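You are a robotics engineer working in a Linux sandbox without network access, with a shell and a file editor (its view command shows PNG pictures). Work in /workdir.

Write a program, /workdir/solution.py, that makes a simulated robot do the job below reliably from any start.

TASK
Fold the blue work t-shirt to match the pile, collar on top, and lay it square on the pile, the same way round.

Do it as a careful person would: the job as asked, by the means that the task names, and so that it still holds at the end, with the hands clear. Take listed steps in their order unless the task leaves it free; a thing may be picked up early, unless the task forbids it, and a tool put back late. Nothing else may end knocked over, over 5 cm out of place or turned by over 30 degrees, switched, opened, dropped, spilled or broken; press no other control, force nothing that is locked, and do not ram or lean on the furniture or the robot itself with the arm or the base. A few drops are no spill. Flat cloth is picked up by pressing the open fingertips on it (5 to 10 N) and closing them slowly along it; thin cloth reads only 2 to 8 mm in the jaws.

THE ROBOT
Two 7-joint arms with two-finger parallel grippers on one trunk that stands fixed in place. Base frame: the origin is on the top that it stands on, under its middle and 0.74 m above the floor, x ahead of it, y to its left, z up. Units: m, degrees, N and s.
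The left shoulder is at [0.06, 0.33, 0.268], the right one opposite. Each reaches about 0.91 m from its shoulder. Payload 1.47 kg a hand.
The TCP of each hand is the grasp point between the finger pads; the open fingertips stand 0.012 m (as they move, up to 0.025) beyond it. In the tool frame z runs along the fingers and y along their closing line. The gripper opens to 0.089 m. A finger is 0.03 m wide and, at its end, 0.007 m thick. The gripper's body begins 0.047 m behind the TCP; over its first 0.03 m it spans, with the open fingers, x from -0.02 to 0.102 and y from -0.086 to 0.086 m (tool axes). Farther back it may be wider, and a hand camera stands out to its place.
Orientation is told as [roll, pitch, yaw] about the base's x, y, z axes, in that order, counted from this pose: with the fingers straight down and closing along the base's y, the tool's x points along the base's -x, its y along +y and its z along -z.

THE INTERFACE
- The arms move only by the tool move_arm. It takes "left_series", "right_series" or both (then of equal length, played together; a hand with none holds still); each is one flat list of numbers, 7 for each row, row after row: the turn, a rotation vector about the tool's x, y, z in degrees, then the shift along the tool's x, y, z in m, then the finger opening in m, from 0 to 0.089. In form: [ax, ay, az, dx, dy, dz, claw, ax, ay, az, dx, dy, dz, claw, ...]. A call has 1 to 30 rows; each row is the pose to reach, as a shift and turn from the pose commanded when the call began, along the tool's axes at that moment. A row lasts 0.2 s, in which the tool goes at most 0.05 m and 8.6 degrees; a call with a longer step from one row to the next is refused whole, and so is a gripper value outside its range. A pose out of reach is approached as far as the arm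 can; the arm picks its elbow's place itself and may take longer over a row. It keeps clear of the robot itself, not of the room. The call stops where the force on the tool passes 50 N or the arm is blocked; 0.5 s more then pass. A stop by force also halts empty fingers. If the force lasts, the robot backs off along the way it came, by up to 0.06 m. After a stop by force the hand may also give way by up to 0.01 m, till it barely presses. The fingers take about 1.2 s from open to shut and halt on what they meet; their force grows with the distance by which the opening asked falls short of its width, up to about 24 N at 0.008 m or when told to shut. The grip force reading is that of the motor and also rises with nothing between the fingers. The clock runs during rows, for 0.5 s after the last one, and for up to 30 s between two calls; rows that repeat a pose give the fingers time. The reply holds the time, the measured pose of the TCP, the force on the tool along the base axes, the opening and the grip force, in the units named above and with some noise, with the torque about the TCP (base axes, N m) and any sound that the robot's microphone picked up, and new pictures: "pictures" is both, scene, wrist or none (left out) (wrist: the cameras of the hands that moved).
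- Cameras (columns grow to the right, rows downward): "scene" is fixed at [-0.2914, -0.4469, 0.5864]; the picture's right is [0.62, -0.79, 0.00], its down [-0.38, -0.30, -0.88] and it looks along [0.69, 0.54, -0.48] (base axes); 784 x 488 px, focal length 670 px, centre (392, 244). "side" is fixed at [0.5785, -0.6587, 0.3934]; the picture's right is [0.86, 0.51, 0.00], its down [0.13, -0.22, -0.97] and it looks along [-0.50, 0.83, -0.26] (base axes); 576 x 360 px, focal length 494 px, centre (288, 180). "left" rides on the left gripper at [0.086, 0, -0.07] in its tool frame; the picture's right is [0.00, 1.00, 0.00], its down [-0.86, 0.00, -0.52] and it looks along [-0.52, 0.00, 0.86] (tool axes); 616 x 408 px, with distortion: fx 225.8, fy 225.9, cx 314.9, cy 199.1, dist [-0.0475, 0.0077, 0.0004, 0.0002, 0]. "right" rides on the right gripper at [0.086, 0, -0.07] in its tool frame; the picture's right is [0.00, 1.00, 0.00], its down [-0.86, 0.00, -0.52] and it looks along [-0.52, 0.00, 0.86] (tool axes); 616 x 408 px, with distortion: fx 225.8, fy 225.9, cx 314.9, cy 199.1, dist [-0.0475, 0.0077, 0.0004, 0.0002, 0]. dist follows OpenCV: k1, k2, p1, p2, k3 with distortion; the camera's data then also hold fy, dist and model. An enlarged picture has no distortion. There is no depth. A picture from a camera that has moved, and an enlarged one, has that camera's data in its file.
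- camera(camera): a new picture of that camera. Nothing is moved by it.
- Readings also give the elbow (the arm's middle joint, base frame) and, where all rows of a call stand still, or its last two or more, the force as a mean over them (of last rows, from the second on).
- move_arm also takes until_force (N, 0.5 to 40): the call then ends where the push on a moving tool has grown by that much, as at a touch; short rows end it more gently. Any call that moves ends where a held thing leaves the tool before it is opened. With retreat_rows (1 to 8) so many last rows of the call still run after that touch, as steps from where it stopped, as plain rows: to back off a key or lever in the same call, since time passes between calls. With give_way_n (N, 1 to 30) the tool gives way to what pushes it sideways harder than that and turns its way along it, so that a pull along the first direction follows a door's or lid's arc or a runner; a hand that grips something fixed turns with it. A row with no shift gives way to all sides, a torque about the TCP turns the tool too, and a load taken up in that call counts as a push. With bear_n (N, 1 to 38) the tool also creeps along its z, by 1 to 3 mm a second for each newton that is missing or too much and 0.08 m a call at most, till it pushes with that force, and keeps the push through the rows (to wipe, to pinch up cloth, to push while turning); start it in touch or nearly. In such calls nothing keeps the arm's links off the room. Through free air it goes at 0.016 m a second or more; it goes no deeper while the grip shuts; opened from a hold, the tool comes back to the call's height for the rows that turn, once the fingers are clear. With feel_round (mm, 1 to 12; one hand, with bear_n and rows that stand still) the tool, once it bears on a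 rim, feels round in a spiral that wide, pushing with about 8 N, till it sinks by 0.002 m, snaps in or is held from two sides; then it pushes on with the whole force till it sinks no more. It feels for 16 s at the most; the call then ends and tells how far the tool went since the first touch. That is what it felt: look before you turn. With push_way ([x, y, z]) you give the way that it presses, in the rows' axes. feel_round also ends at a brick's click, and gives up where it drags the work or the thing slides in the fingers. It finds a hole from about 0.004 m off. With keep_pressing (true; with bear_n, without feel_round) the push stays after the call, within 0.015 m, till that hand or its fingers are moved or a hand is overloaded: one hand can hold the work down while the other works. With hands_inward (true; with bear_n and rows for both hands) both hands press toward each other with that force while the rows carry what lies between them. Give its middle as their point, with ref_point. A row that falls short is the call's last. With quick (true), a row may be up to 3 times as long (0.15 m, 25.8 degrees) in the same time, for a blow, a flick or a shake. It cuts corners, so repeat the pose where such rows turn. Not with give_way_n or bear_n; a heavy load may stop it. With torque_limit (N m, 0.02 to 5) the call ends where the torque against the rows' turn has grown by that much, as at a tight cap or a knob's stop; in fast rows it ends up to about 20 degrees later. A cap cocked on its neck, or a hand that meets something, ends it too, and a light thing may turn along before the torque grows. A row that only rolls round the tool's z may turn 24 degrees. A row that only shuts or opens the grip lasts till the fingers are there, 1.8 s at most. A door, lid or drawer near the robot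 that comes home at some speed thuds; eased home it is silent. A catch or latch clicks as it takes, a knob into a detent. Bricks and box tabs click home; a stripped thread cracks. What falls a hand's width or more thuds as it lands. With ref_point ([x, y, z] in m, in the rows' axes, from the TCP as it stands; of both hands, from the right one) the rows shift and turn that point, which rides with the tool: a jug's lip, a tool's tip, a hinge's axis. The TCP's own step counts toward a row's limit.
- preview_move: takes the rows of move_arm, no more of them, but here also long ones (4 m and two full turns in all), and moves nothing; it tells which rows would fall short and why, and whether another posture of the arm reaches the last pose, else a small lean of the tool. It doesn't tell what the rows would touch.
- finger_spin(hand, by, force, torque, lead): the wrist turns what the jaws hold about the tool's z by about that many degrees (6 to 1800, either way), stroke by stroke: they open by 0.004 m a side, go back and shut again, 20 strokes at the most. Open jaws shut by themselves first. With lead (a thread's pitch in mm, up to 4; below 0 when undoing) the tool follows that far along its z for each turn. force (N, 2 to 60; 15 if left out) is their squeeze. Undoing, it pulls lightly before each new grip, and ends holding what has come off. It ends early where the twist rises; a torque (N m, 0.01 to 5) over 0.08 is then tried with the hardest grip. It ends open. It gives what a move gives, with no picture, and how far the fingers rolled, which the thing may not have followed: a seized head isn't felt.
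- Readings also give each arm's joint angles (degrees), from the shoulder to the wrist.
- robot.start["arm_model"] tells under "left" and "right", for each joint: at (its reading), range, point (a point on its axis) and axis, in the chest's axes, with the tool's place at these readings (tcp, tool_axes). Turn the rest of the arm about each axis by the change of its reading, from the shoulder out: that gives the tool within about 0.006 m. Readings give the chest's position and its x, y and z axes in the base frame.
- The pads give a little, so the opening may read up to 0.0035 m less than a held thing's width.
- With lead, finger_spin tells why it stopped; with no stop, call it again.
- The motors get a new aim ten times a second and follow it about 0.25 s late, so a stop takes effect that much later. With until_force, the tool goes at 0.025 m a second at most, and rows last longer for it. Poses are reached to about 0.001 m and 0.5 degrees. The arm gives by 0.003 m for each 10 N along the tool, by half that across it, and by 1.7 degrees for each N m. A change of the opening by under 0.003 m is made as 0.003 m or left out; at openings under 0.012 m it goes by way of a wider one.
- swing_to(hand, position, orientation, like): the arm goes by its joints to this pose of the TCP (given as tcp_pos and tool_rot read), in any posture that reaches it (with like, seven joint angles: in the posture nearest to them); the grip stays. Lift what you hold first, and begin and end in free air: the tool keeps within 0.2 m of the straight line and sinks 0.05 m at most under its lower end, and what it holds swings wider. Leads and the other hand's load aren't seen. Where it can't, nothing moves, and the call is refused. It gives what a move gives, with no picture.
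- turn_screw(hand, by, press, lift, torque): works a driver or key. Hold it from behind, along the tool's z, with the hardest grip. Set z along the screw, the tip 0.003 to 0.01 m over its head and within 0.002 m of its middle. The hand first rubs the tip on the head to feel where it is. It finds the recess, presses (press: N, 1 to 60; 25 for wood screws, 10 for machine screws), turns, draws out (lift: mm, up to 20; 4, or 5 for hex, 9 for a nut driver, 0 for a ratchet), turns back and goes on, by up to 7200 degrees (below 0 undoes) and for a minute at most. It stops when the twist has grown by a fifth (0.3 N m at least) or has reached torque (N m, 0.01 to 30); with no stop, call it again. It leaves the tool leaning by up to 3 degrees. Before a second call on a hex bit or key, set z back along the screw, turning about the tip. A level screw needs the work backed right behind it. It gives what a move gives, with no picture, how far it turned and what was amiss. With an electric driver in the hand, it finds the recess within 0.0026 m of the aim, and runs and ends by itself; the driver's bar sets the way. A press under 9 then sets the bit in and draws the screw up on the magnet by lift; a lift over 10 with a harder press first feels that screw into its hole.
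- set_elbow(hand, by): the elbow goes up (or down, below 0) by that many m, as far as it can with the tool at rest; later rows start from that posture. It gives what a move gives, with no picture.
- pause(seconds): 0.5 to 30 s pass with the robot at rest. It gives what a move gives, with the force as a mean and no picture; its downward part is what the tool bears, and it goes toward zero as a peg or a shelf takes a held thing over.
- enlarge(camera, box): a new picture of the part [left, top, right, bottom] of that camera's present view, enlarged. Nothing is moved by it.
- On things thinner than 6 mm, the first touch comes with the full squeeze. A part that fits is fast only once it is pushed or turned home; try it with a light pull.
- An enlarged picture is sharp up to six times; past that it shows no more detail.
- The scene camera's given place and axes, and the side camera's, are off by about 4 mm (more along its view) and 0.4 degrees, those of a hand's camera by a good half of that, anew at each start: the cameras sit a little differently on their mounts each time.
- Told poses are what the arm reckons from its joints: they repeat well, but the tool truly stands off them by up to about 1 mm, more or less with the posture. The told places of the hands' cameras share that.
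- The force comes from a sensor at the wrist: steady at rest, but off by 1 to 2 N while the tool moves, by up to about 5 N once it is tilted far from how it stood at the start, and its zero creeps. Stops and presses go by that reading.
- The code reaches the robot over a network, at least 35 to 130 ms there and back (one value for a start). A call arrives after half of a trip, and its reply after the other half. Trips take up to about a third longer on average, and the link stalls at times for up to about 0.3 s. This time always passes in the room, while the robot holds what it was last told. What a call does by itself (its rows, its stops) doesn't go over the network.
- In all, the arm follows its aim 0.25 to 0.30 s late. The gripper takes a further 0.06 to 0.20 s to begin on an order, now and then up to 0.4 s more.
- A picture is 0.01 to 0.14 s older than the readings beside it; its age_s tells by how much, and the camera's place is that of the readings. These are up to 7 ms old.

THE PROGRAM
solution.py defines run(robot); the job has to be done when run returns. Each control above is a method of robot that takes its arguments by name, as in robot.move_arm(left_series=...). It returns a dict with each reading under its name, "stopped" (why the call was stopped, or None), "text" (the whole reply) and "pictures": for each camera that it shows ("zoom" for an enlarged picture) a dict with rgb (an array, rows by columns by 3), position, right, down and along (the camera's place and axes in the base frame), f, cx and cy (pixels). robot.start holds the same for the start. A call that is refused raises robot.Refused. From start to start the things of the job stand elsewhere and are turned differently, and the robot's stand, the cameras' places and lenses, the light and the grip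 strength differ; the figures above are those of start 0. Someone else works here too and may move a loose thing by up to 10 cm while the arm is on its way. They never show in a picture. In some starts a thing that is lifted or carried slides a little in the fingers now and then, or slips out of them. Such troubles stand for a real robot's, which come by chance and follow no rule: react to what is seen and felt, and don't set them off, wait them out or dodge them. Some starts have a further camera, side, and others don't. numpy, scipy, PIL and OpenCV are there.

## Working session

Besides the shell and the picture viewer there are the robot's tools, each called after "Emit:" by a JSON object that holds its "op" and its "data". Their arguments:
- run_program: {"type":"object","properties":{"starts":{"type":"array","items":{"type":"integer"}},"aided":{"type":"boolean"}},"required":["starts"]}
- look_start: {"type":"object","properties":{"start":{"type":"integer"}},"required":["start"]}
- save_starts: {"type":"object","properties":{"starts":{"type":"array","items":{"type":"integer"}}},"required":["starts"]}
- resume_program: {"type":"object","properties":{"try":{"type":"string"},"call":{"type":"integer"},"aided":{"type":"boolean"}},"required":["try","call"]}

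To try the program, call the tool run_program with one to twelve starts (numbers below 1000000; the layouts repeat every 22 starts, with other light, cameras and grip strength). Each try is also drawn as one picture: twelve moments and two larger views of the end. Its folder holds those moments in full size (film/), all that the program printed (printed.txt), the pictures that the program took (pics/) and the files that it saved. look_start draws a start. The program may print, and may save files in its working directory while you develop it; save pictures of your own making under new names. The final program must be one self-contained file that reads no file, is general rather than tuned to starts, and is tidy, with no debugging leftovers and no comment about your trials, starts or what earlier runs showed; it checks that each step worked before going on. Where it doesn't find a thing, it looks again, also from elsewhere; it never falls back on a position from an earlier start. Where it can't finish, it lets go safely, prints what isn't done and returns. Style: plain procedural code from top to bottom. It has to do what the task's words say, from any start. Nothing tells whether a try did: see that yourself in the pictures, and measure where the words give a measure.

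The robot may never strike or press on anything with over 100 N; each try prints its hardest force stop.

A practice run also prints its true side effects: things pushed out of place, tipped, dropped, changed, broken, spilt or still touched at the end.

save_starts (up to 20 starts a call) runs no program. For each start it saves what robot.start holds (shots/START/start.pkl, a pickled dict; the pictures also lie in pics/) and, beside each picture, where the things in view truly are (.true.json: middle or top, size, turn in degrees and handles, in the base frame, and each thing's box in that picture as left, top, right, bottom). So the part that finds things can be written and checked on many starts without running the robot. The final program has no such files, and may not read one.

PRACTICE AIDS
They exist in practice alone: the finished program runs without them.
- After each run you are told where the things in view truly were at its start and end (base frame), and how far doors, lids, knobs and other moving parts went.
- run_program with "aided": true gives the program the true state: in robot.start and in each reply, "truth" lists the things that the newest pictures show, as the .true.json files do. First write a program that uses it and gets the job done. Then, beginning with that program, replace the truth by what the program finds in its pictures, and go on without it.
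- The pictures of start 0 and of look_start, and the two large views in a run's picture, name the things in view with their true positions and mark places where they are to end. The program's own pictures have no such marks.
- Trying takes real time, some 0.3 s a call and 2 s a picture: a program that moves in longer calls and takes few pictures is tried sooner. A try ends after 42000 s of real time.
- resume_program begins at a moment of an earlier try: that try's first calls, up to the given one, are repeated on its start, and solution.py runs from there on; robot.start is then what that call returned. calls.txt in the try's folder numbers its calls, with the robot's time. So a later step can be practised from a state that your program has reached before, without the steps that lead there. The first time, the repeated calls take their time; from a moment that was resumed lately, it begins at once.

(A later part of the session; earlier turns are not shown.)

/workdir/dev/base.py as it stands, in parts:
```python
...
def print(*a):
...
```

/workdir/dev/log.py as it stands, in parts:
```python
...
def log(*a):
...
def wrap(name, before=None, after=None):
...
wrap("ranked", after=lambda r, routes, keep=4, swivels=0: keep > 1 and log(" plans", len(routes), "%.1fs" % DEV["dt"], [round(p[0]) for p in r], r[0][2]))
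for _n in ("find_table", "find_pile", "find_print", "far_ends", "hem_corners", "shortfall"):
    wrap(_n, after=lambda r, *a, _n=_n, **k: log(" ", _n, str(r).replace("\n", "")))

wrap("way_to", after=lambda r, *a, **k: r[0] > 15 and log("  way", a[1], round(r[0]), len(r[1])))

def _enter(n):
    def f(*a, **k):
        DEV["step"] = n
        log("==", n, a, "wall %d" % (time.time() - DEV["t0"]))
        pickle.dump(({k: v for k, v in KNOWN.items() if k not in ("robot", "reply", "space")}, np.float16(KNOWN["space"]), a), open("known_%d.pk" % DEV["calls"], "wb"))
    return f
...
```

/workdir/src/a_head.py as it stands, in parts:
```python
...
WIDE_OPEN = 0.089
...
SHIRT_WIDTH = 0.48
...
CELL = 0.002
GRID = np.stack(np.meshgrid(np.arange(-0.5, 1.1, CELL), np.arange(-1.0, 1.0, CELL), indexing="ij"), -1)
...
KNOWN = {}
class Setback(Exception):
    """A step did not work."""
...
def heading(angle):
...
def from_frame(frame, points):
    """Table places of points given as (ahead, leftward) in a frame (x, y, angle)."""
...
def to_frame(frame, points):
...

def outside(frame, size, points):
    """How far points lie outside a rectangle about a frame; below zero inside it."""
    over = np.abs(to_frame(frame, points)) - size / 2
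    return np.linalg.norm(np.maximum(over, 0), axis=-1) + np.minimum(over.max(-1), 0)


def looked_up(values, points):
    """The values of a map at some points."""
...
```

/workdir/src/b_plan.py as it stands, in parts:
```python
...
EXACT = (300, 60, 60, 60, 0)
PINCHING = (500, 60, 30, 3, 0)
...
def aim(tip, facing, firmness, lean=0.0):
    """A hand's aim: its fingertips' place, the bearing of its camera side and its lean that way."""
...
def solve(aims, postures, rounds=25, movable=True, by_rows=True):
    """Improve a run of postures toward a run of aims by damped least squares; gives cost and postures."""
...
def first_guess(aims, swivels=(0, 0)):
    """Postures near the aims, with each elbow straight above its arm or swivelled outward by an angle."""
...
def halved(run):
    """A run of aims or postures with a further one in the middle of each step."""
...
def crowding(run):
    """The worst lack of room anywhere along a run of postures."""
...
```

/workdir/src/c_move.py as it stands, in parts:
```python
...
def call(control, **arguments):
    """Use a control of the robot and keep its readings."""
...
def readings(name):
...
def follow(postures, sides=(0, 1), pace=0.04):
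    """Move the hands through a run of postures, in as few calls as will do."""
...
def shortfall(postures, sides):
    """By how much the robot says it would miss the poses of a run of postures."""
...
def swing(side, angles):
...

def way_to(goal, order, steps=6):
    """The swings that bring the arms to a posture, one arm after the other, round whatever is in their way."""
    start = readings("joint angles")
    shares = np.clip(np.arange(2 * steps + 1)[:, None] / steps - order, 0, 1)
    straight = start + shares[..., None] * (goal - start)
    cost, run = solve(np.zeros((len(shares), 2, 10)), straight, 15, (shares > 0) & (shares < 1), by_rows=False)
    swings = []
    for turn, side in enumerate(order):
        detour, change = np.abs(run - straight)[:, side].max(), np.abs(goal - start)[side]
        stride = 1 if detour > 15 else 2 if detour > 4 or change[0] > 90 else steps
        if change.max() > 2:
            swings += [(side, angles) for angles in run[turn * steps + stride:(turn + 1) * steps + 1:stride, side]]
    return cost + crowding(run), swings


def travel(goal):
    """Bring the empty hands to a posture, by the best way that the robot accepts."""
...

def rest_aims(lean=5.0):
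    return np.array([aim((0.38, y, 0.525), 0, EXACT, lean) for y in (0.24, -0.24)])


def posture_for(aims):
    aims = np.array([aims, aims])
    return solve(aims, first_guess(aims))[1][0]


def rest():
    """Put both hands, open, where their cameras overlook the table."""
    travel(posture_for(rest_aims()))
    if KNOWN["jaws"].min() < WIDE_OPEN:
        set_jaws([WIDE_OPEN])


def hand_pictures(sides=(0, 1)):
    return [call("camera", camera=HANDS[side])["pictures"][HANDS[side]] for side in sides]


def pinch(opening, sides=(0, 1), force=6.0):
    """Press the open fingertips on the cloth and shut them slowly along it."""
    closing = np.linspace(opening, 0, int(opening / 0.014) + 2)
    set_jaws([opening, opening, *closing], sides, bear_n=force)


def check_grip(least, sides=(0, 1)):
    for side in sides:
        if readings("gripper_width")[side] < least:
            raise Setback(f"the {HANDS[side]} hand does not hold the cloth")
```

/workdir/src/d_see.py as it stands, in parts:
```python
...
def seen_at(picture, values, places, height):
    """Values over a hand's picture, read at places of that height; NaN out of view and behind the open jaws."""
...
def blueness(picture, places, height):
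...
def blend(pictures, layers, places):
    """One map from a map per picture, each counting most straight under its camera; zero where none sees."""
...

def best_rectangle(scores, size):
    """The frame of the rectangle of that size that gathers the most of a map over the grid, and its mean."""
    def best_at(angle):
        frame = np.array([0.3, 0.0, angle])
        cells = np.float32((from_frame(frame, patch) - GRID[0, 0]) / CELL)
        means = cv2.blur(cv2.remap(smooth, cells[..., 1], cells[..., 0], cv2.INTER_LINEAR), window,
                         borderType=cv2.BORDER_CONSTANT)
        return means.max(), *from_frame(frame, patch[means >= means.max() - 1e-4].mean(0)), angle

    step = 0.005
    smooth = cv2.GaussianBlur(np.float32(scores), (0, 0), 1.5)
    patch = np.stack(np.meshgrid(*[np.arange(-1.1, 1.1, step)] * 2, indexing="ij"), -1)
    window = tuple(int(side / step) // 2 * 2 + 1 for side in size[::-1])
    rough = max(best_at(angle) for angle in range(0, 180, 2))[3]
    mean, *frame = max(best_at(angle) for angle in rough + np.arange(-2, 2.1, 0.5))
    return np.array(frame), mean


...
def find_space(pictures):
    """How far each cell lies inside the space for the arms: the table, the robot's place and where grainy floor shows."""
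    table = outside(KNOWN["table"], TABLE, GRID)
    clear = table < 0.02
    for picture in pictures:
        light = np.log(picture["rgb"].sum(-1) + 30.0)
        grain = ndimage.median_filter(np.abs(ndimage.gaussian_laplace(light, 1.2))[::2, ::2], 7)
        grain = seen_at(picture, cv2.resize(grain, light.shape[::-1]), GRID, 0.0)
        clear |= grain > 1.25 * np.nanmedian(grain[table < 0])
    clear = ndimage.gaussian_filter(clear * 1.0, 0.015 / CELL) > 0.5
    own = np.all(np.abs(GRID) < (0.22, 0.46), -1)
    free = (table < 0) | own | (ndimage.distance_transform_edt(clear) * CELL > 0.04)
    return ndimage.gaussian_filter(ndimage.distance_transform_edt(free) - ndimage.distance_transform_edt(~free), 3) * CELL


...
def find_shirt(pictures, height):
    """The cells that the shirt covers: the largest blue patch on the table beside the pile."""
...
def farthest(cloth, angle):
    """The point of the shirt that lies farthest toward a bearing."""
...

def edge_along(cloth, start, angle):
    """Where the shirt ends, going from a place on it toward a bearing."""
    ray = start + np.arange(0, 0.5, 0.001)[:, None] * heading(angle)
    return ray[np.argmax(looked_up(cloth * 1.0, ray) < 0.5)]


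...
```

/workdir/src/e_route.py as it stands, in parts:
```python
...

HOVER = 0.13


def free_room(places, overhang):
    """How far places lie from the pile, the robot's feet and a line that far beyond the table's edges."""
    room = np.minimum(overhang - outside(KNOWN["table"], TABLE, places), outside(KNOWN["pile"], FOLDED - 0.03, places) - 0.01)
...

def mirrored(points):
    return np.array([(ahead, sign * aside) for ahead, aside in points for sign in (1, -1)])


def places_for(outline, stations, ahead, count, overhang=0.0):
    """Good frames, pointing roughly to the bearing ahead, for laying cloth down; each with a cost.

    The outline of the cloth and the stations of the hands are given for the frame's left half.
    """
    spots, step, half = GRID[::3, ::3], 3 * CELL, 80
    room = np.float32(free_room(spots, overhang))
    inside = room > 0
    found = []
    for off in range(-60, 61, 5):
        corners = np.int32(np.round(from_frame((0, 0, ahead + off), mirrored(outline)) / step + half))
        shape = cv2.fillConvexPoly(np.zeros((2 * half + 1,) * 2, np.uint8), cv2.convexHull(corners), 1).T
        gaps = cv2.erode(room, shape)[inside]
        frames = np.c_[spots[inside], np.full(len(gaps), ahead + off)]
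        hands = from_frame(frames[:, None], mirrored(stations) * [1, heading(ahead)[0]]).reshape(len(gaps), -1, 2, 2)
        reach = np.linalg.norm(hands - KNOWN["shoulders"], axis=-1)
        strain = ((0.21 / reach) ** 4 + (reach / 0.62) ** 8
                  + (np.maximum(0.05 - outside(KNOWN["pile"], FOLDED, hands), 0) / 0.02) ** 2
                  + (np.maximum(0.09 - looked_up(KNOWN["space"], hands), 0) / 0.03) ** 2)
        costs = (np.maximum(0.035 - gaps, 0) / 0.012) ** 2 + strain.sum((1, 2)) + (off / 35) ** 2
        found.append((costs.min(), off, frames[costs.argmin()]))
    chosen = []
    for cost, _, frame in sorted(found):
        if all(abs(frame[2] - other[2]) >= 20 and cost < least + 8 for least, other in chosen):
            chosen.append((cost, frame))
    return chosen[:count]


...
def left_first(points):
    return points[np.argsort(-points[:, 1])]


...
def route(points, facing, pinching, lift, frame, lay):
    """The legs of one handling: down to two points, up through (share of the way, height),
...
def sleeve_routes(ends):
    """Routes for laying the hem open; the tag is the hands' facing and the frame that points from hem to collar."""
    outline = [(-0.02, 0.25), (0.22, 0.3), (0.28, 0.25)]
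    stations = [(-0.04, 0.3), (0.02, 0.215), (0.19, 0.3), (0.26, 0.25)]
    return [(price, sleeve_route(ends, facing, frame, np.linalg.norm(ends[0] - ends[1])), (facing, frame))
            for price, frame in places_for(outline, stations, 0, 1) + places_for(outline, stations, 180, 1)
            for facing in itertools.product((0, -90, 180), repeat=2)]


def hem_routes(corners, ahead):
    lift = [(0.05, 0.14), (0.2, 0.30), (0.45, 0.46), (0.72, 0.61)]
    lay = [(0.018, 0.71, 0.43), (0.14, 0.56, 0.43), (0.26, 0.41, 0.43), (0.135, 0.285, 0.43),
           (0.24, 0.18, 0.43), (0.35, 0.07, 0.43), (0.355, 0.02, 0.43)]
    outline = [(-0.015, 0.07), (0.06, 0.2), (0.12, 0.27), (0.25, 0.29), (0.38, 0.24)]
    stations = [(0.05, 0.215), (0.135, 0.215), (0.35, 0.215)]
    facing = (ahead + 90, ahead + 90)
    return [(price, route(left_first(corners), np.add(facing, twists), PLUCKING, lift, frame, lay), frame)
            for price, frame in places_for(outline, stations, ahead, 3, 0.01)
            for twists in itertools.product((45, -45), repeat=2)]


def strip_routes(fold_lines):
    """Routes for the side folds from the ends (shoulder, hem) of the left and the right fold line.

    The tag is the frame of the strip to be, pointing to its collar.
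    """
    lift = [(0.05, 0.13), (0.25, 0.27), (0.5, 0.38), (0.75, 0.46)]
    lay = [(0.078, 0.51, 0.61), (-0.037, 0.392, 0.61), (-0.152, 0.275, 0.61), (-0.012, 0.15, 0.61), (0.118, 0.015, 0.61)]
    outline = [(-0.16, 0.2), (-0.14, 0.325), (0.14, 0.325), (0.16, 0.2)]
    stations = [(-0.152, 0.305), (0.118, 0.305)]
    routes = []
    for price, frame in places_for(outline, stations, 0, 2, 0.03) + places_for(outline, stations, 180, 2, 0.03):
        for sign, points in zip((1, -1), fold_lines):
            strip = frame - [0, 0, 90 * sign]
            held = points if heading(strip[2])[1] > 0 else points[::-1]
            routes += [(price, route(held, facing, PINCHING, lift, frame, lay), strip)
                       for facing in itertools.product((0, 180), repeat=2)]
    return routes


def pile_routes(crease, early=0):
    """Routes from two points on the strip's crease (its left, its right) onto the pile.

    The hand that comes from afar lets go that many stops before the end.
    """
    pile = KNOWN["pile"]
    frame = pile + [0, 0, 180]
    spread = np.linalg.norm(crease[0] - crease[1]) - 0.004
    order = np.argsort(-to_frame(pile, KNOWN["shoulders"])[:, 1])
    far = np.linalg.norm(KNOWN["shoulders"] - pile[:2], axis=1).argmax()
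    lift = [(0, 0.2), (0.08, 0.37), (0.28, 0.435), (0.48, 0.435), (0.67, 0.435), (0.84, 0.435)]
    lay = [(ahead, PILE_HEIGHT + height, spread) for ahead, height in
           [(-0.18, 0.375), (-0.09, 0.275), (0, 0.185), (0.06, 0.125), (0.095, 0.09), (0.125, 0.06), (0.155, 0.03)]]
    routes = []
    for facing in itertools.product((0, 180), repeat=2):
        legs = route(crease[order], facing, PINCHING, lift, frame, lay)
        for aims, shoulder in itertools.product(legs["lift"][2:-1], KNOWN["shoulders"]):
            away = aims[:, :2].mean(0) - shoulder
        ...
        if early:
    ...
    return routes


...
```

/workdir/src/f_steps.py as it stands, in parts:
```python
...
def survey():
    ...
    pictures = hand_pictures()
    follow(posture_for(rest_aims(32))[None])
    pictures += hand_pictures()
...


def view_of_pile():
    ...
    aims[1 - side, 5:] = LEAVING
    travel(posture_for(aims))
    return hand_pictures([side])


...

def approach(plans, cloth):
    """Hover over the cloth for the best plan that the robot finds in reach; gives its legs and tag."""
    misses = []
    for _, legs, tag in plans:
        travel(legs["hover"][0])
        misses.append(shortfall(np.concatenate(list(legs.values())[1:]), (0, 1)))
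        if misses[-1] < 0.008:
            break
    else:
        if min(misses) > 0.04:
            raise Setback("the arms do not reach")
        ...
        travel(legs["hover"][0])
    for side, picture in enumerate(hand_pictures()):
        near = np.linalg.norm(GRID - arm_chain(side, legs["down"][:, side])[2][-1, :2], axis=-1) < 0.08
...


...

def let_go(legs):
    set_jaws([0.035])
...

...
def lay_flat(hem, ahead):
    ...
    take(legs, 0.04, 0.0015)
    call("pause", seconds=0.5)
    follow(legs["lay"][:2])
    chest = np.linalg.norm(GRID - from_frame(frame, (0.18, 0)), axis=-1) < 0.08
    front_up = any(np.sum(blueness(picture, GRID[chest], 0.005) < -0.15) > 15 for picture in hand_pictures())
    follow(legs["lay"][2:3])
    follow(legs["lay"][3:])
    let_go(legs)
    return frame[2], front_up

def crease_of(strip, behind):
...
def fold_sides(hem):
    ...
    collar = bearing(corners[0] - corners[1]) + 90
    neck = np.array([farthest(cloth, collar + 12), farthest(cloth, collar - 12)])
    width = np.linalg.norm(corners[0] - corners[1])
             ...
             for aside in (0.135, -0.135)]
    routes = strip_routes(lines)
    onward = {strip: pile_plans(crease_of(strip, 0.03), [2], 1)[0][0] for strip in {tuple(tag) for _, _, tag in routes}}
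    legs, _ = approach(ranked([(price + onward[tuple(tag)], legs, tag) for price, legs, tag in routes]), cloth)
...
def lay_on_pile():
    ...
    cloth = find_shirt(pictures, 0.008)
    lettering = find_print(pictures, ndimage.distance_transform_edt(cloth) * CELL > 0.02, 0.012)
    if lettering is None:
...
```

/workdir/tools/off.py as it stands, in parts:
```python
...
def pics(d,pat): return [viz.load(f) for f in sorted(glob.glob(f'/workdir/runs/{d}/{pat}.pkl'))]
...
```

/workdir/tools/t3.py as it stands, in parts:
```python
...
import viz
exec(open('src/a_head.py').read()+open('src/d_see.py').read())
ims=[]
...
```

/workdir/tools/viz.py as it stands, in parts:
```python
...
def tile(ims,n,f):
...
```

View /workdir/view/a.jpg

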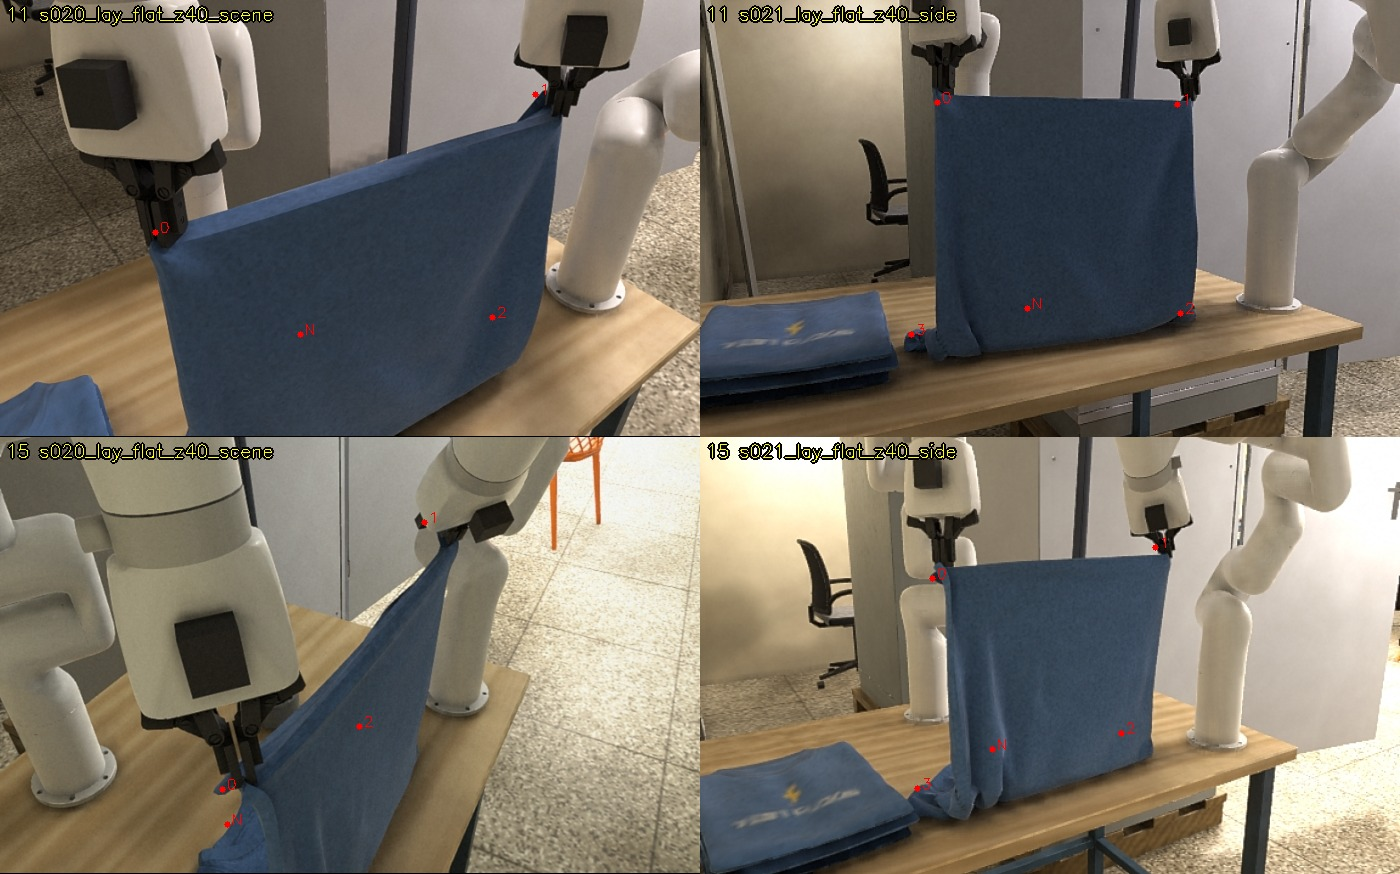

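```bash
cd /workdir && python3 - <<'E'
def sub(f,*pairs):
    s=open('src/'+f).read()
    for a,b in zip(pairs[::2],pairs[1::2]):
        if isinstance(a,tuple): i=s.index(a[0]); j=s.index(a[1],i); s=s[:i]+b+s[j:]
        else:
            assert a in s,(f,a); s=s.replace(a,b)
    open('src/'+f,'w').write(s)
open('tools/sub.py','w').write('''def sub(f,*pairs):
    f=f if '/' in f else 'src/'+f
    s=open(f).read()
    for a,b in zip(pairs[::2],pairs[1::2]):
        if isinstance(a,tuple): i=s.index(a[0]); j=s.index(a[1],i) if a[1] else len(s); s=s[:i]+b+s[j:]
        else:
            assert a in s,(f,a); s=s.replace(a,b)
    open(f,'w').write(s)
''')
sub('c_move.py',('def way_to','def hand_pictures'),'''def rest_aims(lean=5.0):
    return np.array([aim((0.365 + 0.003 * lean, y, 0.525), 0, EXACT, lean) for y in (0.24, -0.24)])


def posture_for(aims):
    aims = np.array([aims, aims])
    return solve(aims, first_guess(aims))[1][0]


def way_from(posture, aims, steps=8):
    """A run of postures by which rows lead from a posture to the hands' aims, round whatever is in the way."""
    wanted = np.zeros((steps + 1,) + aims.shape)
    wanted[-1] = aims
    return solve(wanted, np.linspace(posture, posture_for(aims), steps + 1), 30, np.arange(steps + 1)[:, None] > 0)[1]


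def go_to(aims):
    follow(way_from(readings("joint angles"), aims)[1:])


def rest():
    """Put both hands, open, where their cameras overlook the table."""
    KNOWN["jaws"][:] = WIDE_OPEN
    go_to(rest_aims())


def set_out(posture):
    """Go from rest to a posture; the elbows are first swung to suit it."""
    run = way_from(posture, rest_aims())[::-1]
    for side in (0, 1):
        if np.abs(readings("joint angles") - run[0])[side].max() > 8:
            swing(side, run[0, side])
    follow(run[1:])


''')
sub('d_see.py','* CELL > 0.04)\n    return ndimage.gaussian_filter(ndimage.distance_transform_edt(free) - ndimage.distance_transform_edt(~free), 3) * CELL','* CELL > 0.09)\n    return ndimage.gaussian_filter(depth_in(free), 3)',
'ndimage.distance_transform_edt(clear) * CELL','depth_in(clear)',
'def best_rectangle','''def depth_in(area):
    """How far each cell lies inside an area; below zero outside it."""
    return (ndimage.distance_transform_edt(area) - ndimage.distance_transform_edt(~area)) * CELL


def best_rectangle''',
'def edge_along','''def find_neck(cloth, angle):
    """The frame between the tips of a collar that lies toward a bearing, and how far the outline there is off its shape."""
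    shape = mirrored([(-0.017, 0.02), (-0.011, 0.05), (-0.002, 0.071), (-0.018, 0.092), (-0.031, 0.12), (-0.045, 0.15)])
    middle = GRID[cloth].mean(0)
    tries = np.mgrid[-0.04:0.02:0.002, -0.1:0.1:0.002, -24:25:2].reshape(3, -1).T
    tries[:, 0] += (farthest(cloth, angle) - middle) @ heading(angle)
    frames = np.c_[from_frame((*middle, angle), tries), angle + tries[:, 2]]
    misfits = np.abs(looked_up(depth_in(cloth), from_frame(frames[:, None], shape))).mean(1)
    return frames[misfits.argmin()], misfits.min()


def edge_along''')
sub('a_head.py','def outside(','''def mirrored(points):
    return np.array([(ahead, sign * aside) for ahead, aside in points for sign in (1, -1)])


def outside(''')
sub('e_route.py',('def mirrored','def places_for'),'',
'The outline of the cloth and the stations of the hands are given for the frame\'s left half.','The outline of the cloth is given for the frame\'s left half, the stations of the hands as pairs.',
'''        hands = from_frame(frames[:, None], mirrored(stations) * [1, heading(ahead)[0]]).reshape(len(gaps), -1, 2, 2)
''','''        hands = left_first(from_frame(frames[:, None, None], np.reshape(stations, (-1, 2, 2))))
''',
'    return points[np.argsort(-points[:, 1])]','    return np.take_along_axis(points, np.argsort(-points[..., 1:], -2), -2)',
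'''[(-0.02, 0.25), (0.22, 0.3), (0.28, 0.25)]
    stations = [(-0.04, 0.3), (0.02, 0.215), (0.19, 0.3), (0.26, 0.25)]''','''[(-0.045, 0.24), (0.22, 0.29), (0.27, 0.25)]
    stations = mirrored([(-0.04, 0.3), (0, 0.215), (0.19, 0.3), (0.26, 0.25)])''',
('    lay = [(0.018, 0.71','    facing = (ahead'),'''    lay = [(ahead, height, 0.43) for ahead, height in [(-0.01, 0.7), (0.1, 0.56), (0.22, 0.41), (0.28, 0.35), (0.15, 0.225),
                                                       (0.27, 0.125), (0.378, 0.035), (0.372, 0.012)]]
    outline = [(0, 0.07), (0.075, 0.2), (0.14, 0.27), (0.25, 0.29), (0.4, 0.24)]
    stations = mirrored([(0.02, 0.215), (0.15, 0.215), (0.37, 0.215)])
''',
('    lay = [(0.078, 0.51','def pile_routes'),'''    lay = halved(np.array([(ahead, height, SPAN) for ahead, height in
                           [(0.078, 0.51), (-0.037, 0.392), (-0.152, 0.275), (-0.012, 0.15), (0.118, 0.015)]]))
    outline = [(-SPAN / 2 - HEM_INSET, 0.125), (-0.15, 0.145), (0.2, 0.145), (SPAN / 2 + 0.015, 0.135), (SPAN / 2 + 0.035, 0.07)]
    stations = [((SPAN / 2, aside), (-SPAN / 2, aside)) for aside in (-0.135, 0, 0.135)]
    routes = []
    for price, strip in places_for(outline, stations, 90, 2, 0.03) + places_for(outline, stations, -90, 2, 0.03):
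        for sign, points in zip((1, -1), fold_lines):
            held = points if strip[2] > 0 else points[::-1]
            routes += [(price, route(held, facing, PINCHING, lift, strip + [0, 0, 90 * sign], lay), strip)
                       for facing in itertools.product((0, 180), repeat=2)]
    return routes


''',
'HOVER = 0.13\n','''HOVER = 0.13

# A side fold is held this far from the shoulder's edge and from the hem, with this span between the hands.
SHOULDER_INSET, HEM_INSET, SPAN = 0.021, 0.055, 0.576
''')
sub('f_steps.py','travel(posture_for(aims))','go_to(aims)',
'    follow(posture_for(rest_aims(32))[None])','    go_to(rest_aims(30))',
('def approach','    for side, picture in enumerate'),'''def approach(plans, cloth):
    """Hover over the cloth for the best plan that the robot finds in reach; gives its legs and tag."""
    for slack, (_, legs, tag) in itertools.product((0.008, 0.03), plans):
        set_out(legs["hover"][0])
        if shortfall(np.concatenate(list(legs.values())[1:]), (0, 1)) < slack:
            break
        rest()
    else:
        raise Setback("the arms do not reach")
''',
('''    call("pause", seconds=0.5)
    follow(legs["lay"][:2])
    chest''','    let_go(legs)'),'''    call("pause", seconds=0.5)
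    follow(legs["lay"][:3])
    chest = np.linalg.norm(GRID - from_frame(frame, (0.2, 0)), axis=-1) < 0.1
    front_up = any(np.sum(blueness(picture, GRID[chest], 0.005) < -0.15) > 15 for picture in hand_pictures())
    follow(legs["lay"][3:4])
    follow(legs["lay"][4:])
''',
('    neck = np.array([farthest','    routes = strip_routes'),'''    neck, misfit = find_neck(cloth, collar)
    sides = np.array([edge_along(cloth, corners.mean(0) + HEM_INSET * heading(collar), collar + turn) for turn in (90, -90)])
    if abs(np.linalg.norm(sides[0] - sides[1]) - SHIRT_WIDTH) > 0.06 or misfit > 0.004:
        raise Setback("the shirt does not lie flat")
    waist = (*sides.mean(0), collar)
    lines = [np.array([edge_along(cloth, from_frame(neck, (-0.1, aside)), neck[2]) - SHOULDER_INSET * heading(neck[2]),
                       edge_along(cloth, from_frame(waist, (0, aside)), collar + 180) + HEM_INSET * heading(collar)])
             for aside in (0.135, -0.135)]
''',
'''    follow(legs["lay"][:2])
    follow(legs["lay"][2:3])
    follow(legs["lay"][3:])
    let_go(legs)


def lay_on''','''    follow(legs["lay"][:4])
    follow(legs["lay"][4:])
    let_go(legs)


def lay_on''',
'ndimage.distance_transform_edt(cloth) * CELL','depth_in(cloth)',
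'crease_of(strip, 0.03)','crease_of(strip, 0.03)')
sub('../dev/log.py',('wrap("way_to"','\n\ndef _enter'),'''wrap("way_from", after=lambda r, *a, **k: crowding(r) > 8 and log("  way crowded", round(crowding(r))))''','"hem_corners",','"hem_corners", "find_neck",')
E
cat > /tmp/t.py <<'E'
exec(open('/workdir/tools/off.py').read())
ims=[]
for s,pat,hem in [(0,'s02[89]*',0),(1,'s02[89]*',20),(11,'s02[89]*',40),(15,'s02[89]*',45),(15,'s04[23]*',200),(3,'s02[89]*',-5)]:
    P=pics(f'017_start{s}',pat); KNOWN.update(P[0]['known']); cloth=find_shirt(P,.004); n,m=find_neck(cloth,hem+180)
    t=[t for t in P[0]['truth'] if t['name'].startswith('blue')][0]; print(s,n,round(m,4),to_frame(n,np.array(t['neck'])))
    U=from_frame(n,np.stack(np.meshgrid(np.arange(.04,-.16,-.001),np.arange(.28,-.28,-.001),indexing='ij'),-1))
    im=np.uint8(np.dstack([blend(P,[seen_at(p,p['rgb'][...,k]*1.,U,.004) for p in P],U) for k in range(3)])).copy()
    for a,b in mirrored([(-0.017, 0.02), (-0.011, 0.05), (-0.002, 0.071), (-0.018, 0.092), (-0.031, 0.12), (-0.045, 0.15)]): cv2.circle(im,(int(280-b*1000),int(40-a*1000)),2,(255,0,0),-1)
    ims.append(im)
viz.tile(ims,3,'view/b.jpg')
E
python3 /tmp/t.py
```

```text
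0 [  0.156   0.004 186.   ] 0.0053 [-0.017 -0.006]
1 [  0.176  -0.136 198.   ] 0.0095 [-0.042 -0.   ]
11 [  0.227  -0.124 220.   ] 0.005 [-0.012  0.006]
15 [  0.21   -0.109 231.   ] 0.0032 [-0.013  0.018]
15 [  0.479   0.007 370.   ] 0.0037 [-0.011 -0.01 ]
3 [  0.206   0.238 189.   ] 0.0039 [-0.011  0.004]
```

View /workdir/view/b.jpg

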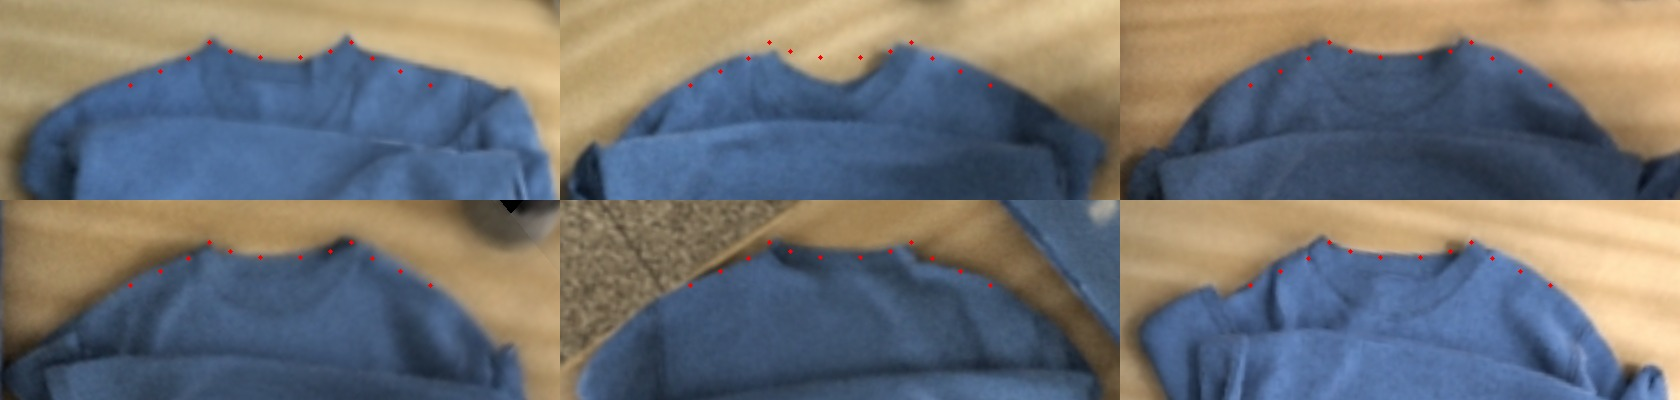

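```bash
cd /workdir && ls && wc -l src/*.py && cat src/a_head.py src/b_plan.py
```

```text
dev
pics
runs
shots
solution.py
src
start0
tools
view
   82 src/a_head.py
  168 src/b_plan.py
  123 src/c_move.py
  166 src/d_see.py
  173 src/e_route.py
  184 src/f_steps.py
  896 total
"""Fold the t-shirt like those on the pile and lay it on top of them.

The shirt is handled four times, each time with both hands:
1. It is hung from its sleeves and laid down so that the hem lies open.
2. It is hung from the hem and laid down front up, with the shoulders flat.
3. It is hung from one side fold and laid down over the other: a strip as wide as the pile.
4. The strip is hung from its middle, which halves it, and is laid on the pile, collar first.

Places are in the base frame, in m and degrees. Pairs are in the order left hand, right hand.
"""
import itertools
import re

import cv2
import numpy as np
from scipy import ndimage
from scipy.linalg import block_diag
from scipy.spatial.transform import Rotation, Slerp

HANDS = ("left", "right")
WIDE_OPEN = 0.089
FINGERTIP = 0.0246

SHIRT_LENGTH = 0.685
SHIRT_WIDTH = 0.48
FOLDED = np.array([0.35, 0.275])
PILE_HEIGHT = 0.06
TABLE = np.array([1.2, 0.7])

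# Maps of the workplace, as seen from above, have a value for each of these places.
CELL = 0.002
GRID = np.stack(np.meshgrid(np.arange(-0.5, 1.1, CELL), np.arange(-1.0, 1.0, CELL), indexing="ij"), -1)

# What the program knows: the robot, its last reply, its arms, the table and the pile.
KNOWN = {}


class Setback(Exception):
    """A step did not work."""


# ---------------------------------------------------------------- plane geometry

def heading(angle):
    return np.stack([np.cos(np.radians(angle)), np.sin(np.radians(angle))], -1)


def bearing(vector):
    return np.degrees(np.arctan2(vector[..., 1], vector[..., 0]))


def wrapped(angle):
    return (angle + 180) % 360 - 180


def from_frame(frame, points):
    """Table places of points given as (ahead, leftward) in a frame (x, y, angle)."""
    frame, points = np.asarray(frame, float), np.asarray(points, float)
    return (frame[..., :2] + points[..., :1] * heading(frame[..., 2])
            + points[..., 1:2] * heading(frame[..., 2] + 90))


def to_frame(frame, points):
    return (np.asarray(points)[..., :2] - frame[:2]) @ heading(frame[2] + np.array([0, 90])).T


def mirrored(points):
    return np.array([(ahead, sign * aside) for ahead, aside in points for sign in (1, -1)])


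def outside(frame, size, points):
    """How far points lie outside a rectangle about a frame; below zero inside it."""
    over = np.abs(to_frame(frame, points)) - size / 2
    return np.linalg.norm(np.maximum(over, 0), axis=-1) + np.minimum(over.max(-1), 0)


def looked_up(values, points):
    """The values of a map at some points."""
    cells = (points[..., :2] - GRID[0, 0]) / CELL
    return ndimage.map_coordinates(values, np.moveaxis(cells, -1, 0), order=1, mode="nearest")


# ---------------------------------------------------------------- planning for the arms

# The robot as balls. Those of the left arm: the joint they ride on, their place from it
# with all joints at zero, and their radius. The right arm is its mirror image.
ARM_BALLS = np.array([
    [0, .005, .012, 0, .057], [1, 0, -.07, 0, .064], [1, .005, -.07, .1, .064], [1, 0, 0, .11, .053],
    [1, 0, 0, .19, .05], [2, .047, -.028, 0, .055], [3, 0, .072, -.005, .056], [3, -.071, .062, .076, .057],
    [3, -.08, 0, .08, .055], [3, -.075, 0, .15, .051], [4, 0, .01, -.13, .042], [4, 0, .053, -.07, .036],
    [4, 0, .048, 0, .047], [5, 0, -.013, 0, .047], [5, -.076, 0, -.005, .045], [5, -.076, 0, .06, .045],
    [6, 0, 0, .035, .05], [6, 0, .035, .087, .03], [6, 0, -.035, .087, .03], [6, -.05, 0, .03, .015],
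    [6, -.088, 0, .075, .022], [6, 0, 0, .14, .02]])
RIDES_ON, RADII = ARM_BALLS[:, 0].astype(int), ARM_BALLS[:, 4]
STAND_BALLS = np.array([[.06, y, z, .062] for y in (.33, -.33) for z in (.03, .1, .17)]
                       + [[0, 0, .04, .055], [.05, 0, .1, .04], [-.05, 0, .1, .055]]
                       + [[.018 - .24 * z, 0, z, .027] for z in np.arange(.16, .85, .05)]
                       + [[-.18, y, .85, .05] for y in (.045, -.045)])

# How firmly an aim holds a hand to its place, to level fingertips, to its twist, to its lean
# and to its distance from the other hand.
EXACT = (300, 60, 60, 60, 0)
PINCHING = (500, 60, 30, 3, 0)
PLUCKING = (300, 60, 1.5, 3, 0)
LAYING = (200, 3, 6, 1, 500)
CARRYING = (50, 1, 2, 0.7, 500)
LOOKING = (30, 10, 1, 10, 0)
LEAVING = (30, 1, 2, 0.7, 0)


def aim(tip, facing, firmness, lean=0.0):
    """A hand's aim: its fingertips' place, the bearing of its camera side and its lean that way."""
    return np.array([*tip, facing, lean, *firmness], float)


def aimed_axes(aims):
    turns = np.stack([aims[..., 3], -aims[..., 4]], -1).reshape(-1, 2)
    axes = Rotation.from_euler("ZY", turns, degrees=True).as_matrix() * [1, -1, -1]
    return axes.reshape(aims.shape[:-1] + (3, 3))


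def arm_chain(side, angles):
    """Joint places, the links' turns, fingertip and tool axes of one arm for rows of joint angles."""
    model = KNOWN["arms"][side]
    turn, shift = np.tile(np.eye(3), (len(angles), 1, 1)), KNOWN["chest"]
    places, turns = [], []
    for axis, point, change in zip(model["axis"], model["point"], (angles - model["at"]).T):
        places.append(turn @ point + shift)
        turn = turn @ Rotation.from_rotvec(np.outer(change, axis), degrees=True).as_matrix()
        turns.append(turn)
        shift = places[-1] - turn @ point
    tool = turn @ model["tool_axes"].T
    return np.stack(places, 1), np.stack(turns, 1), turn @ model["tcp"] + shift + FINGERTIP * tool[:, :, 2], tool


def overlap(balls, radii, others, other_radii):
    """How deep each ball lies in the others."""
    squares = ((balls ** 2).sum(-1)[..., None] + (others ** 2).sum(-1)[..., None, :]
               - 2 * balls @ np.swapaxes(others, -1, -2))
    depths = np.maximum(radii[:, None] + other_radii + 0.018 - np.sqrt(np.abs(squares)), 0)
    return np.sqrt(np.einsum("...i,...i", depths, depths))


def faults(postures, aims):
    """All that is amiss with each posture of both arms: missed aims, joint limits and lack of room."""
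    wanted = aimed_axes(aims)
    terms, both, tips = [], [], []
    for side in (0, 1):
        angles, firmness = postures[:, side], aims[:, side, 5:]
        places, turns, tip, tool = arm_chain(side, angles)
        askew = tool - wanted[:, side]
        terms += [firmness[:, :1] * (tip - aims[:, side, :3]), firmness[:, 1:2] * askew[:, 2:, 1],
                  firmness[:, 2:3] * askew[:, :2, 1], firmness[:, 3:4] * askew[:, :, 2]]
        low, high = KNOWN["arms"][side]["range"].T + [[8, 8, 8, 38, 8, 8, 8], [-8] * 7]
        terms += [0.5 * (angles - np.clip(angles, low, high)), 0.004 * angles[:, [2, 4]]]
        balls = places[:, RIDES_ON] + np.einsum("nbij,bj->nbi", turns[:, RIDES_ON], KNOWN["arms"][side]["balls"])
        off_pile = np.hypot(np.maximum(outside(KNOWN["pile"], FOLDED + 0.03, balls), 0),
                            np.maximum(balls[..., 2] - PILE_HEIGHT, 0))
        terms += [100 * np.maximum(RADII + 0.015 - np.minimum(balls[..., 2], off_pile), 0),
                  150 * np.maximum(RADII[4:] - looked_up(KNOWN["space"], balls[:, 4:]), 0),
                  150 * overlap(balls[:, 4:], RADII[4:], STAND_BALLS[:, :3], STAND_BALLS[:, 3]),
                  150 * overlap(balls[:, 11:], RADII[11:], balls[:, :5], RADII[:5])]
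        both.append(balls)
        tips.append(tip)
    stretch = np.linalg.norm(tips[0] - tips[1], axis=1) - np.linalg.norm(aims[:, 0, :3] - aims[:, 1, :3], axis=1)
    terms.append((aims[:, :, 9].min(1) * stretch)[:, None])
    return np.concatenate(terms + [150 * overlap(both[0], RADII, both[1], RADII)], 1)


def step_weights(postures, by_rows):
    """The cost of the steps between postures, as a quadratic form.

    Rows move an arm by the least change of its joints, so a step that swings the elbow about a
    resting tool cannot be had and weighs heavily.
    """
    count = len(postures) - 1
    blocks = np.zeros((count, 2, 7, count, 2, 7))
    for side in (0, 1):
        places, turns, tip, _ = arm_chain(side, (postures[1:, side] + postures[:-1, side]) / 2)
        axes = np.einsum("nkij,kj->nki", turns, KNOWN["arms"][side]["axis"])
        effects = np.concatenate([np.cross(axes, tip[:, None] - places), axes], 2)
        for step, idle in enumerate(np.linalg.svd(effects)[0][:, :, 6]):
            blocks[step, side, :, step, side] = 4e-4 * np.eye(7) + 0.06 * by_rows * np.outer(idle, idle)
    steps = np.kron(np.diff(np.eye(count + 1), axis=0), np.eye(14))
    return steps.T @ blocks.reshape(14 * count, -1) @ steps


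def solve(aims, postures, rounds=25, movable=True, by_rows=True):
    """Improve a run of postures toward a run of aims by damped least squares; gives cost and postures."""
    def cost_of(run):
        return (faults(run, aims) ** 2).sum() + run.ravel() @ weights @ run.ravel()

    count, damping = len(aims), 0.03
    free = np.repeat(np.broadcast_to(movable, (count, 2)), 7)
    nudges = 0.01 * np.eye(15)[:, 1:].reshape(15, 2, 7)
    for _ in range(rounds):
        weights = step_weights(postures, by_rows)
        terms = faults((postures[:, None] + nudges).reshape(-1, 2, 7), np.repeat(aims, 15, 0)).reshape(count, 15, -1)
        slopes = (terms[:, 1:] - terms[:, :1]) / 0.01
        gradient = (slopes @ terms[:, 0, :, None]).ravel() + weights @ postures.ravel()
        curvature = (block_diag(*(slopes @ slopes.transpose(0, 2, 1))) + weights)[np.ix_(free, free)]
        cost = cost_of(postures)
        while damping < 1e3:
            better = postures.copy()
            better.ravel()[free] -= np.linalg.solve(curvature + damping * np.eye(free.sum()), gradient[free])
            if cost_of(better) < cost:
                postures, damping = better, damping / 3
                break
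            damping *= 5
        else:
            break
    return cost_of(postures), postures


def first_guess(aims, swivels=(0, 0)):
    """Postures near the aims, with each elbow straight above its arm or swivelled outward by an angle."""
    bends = np.array(list(itertools.product(range(-100, 100, 8), range(36, 174, 8), range(-10, 170, 8))))
    samples = np.zeros((len(bends), 7))
    samples[:, [1, 3, 5]] = bends
    postures = np.zeros((len(aims), 2, 7))
    for side in (0, 1):
        places, _, tip, tool = arm_chain(side, samples)
        way = aims[:, side, :2] - places[0, 0, :2]
        misses = np.hypot(tip[:, 0] - places[0, 0, 0] - np.linalg.norm(way, axis=1)[:, None], tip[:, 2] - aims[:, side, 2:3])
        postures[:, side] = samples[np.argmin(12 * misses + np.abs(tool[:, 0, 2] - 0.15) + tool[:, 2, 2], 1)]
        sense = KNOWN["arms"][side]["axis"][0, 2]
        postures[:, side, 0] = sense * bearing(way)
        postures[:, side, 6] = np.clip(sense * np.unwrap(wrapped(bearing(way) - aims[:, side, 3]), period=360), -165, 165)
        if swivels[side]:
            places = arm_chain(side, postures[:, side])[0]
            line = places[:, 4] - places[:, 0]
            swivel = sense * swivels[side] * line / np.linalg.norm(line, axis=1)[:, None]
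            upper_arm = Rotation.from_euler("ZYZ", postures[:, side, :3] * [sense, 1, 1], degrees=True)
            angles = (Rotation.from_rotvec(swivel, degrees=True) * upper_arm).as_euler("ZYZ", degrees=True)
            postures[:, side, :3] = (angles * [sense, -1, sense] + [270, 180, 90]) % 360 - [90, 180, 270]
            postures[:, side, 4] = -swivels[side]
    return postures


def halved(run):
    """A run of aims or postures with a further one in the middle of each step."""
    return np.insert(run, range(1, len(run)), (run[1:] + run[:-1]) / 2, 0)


def crowding(run):
    """The worst lack of room anywhere along a run of postures."""
    run = halved(halved(run))
    return (faults(run, np.zeros((len(run), 2, 10))) ** 2).sum(1).max()
```

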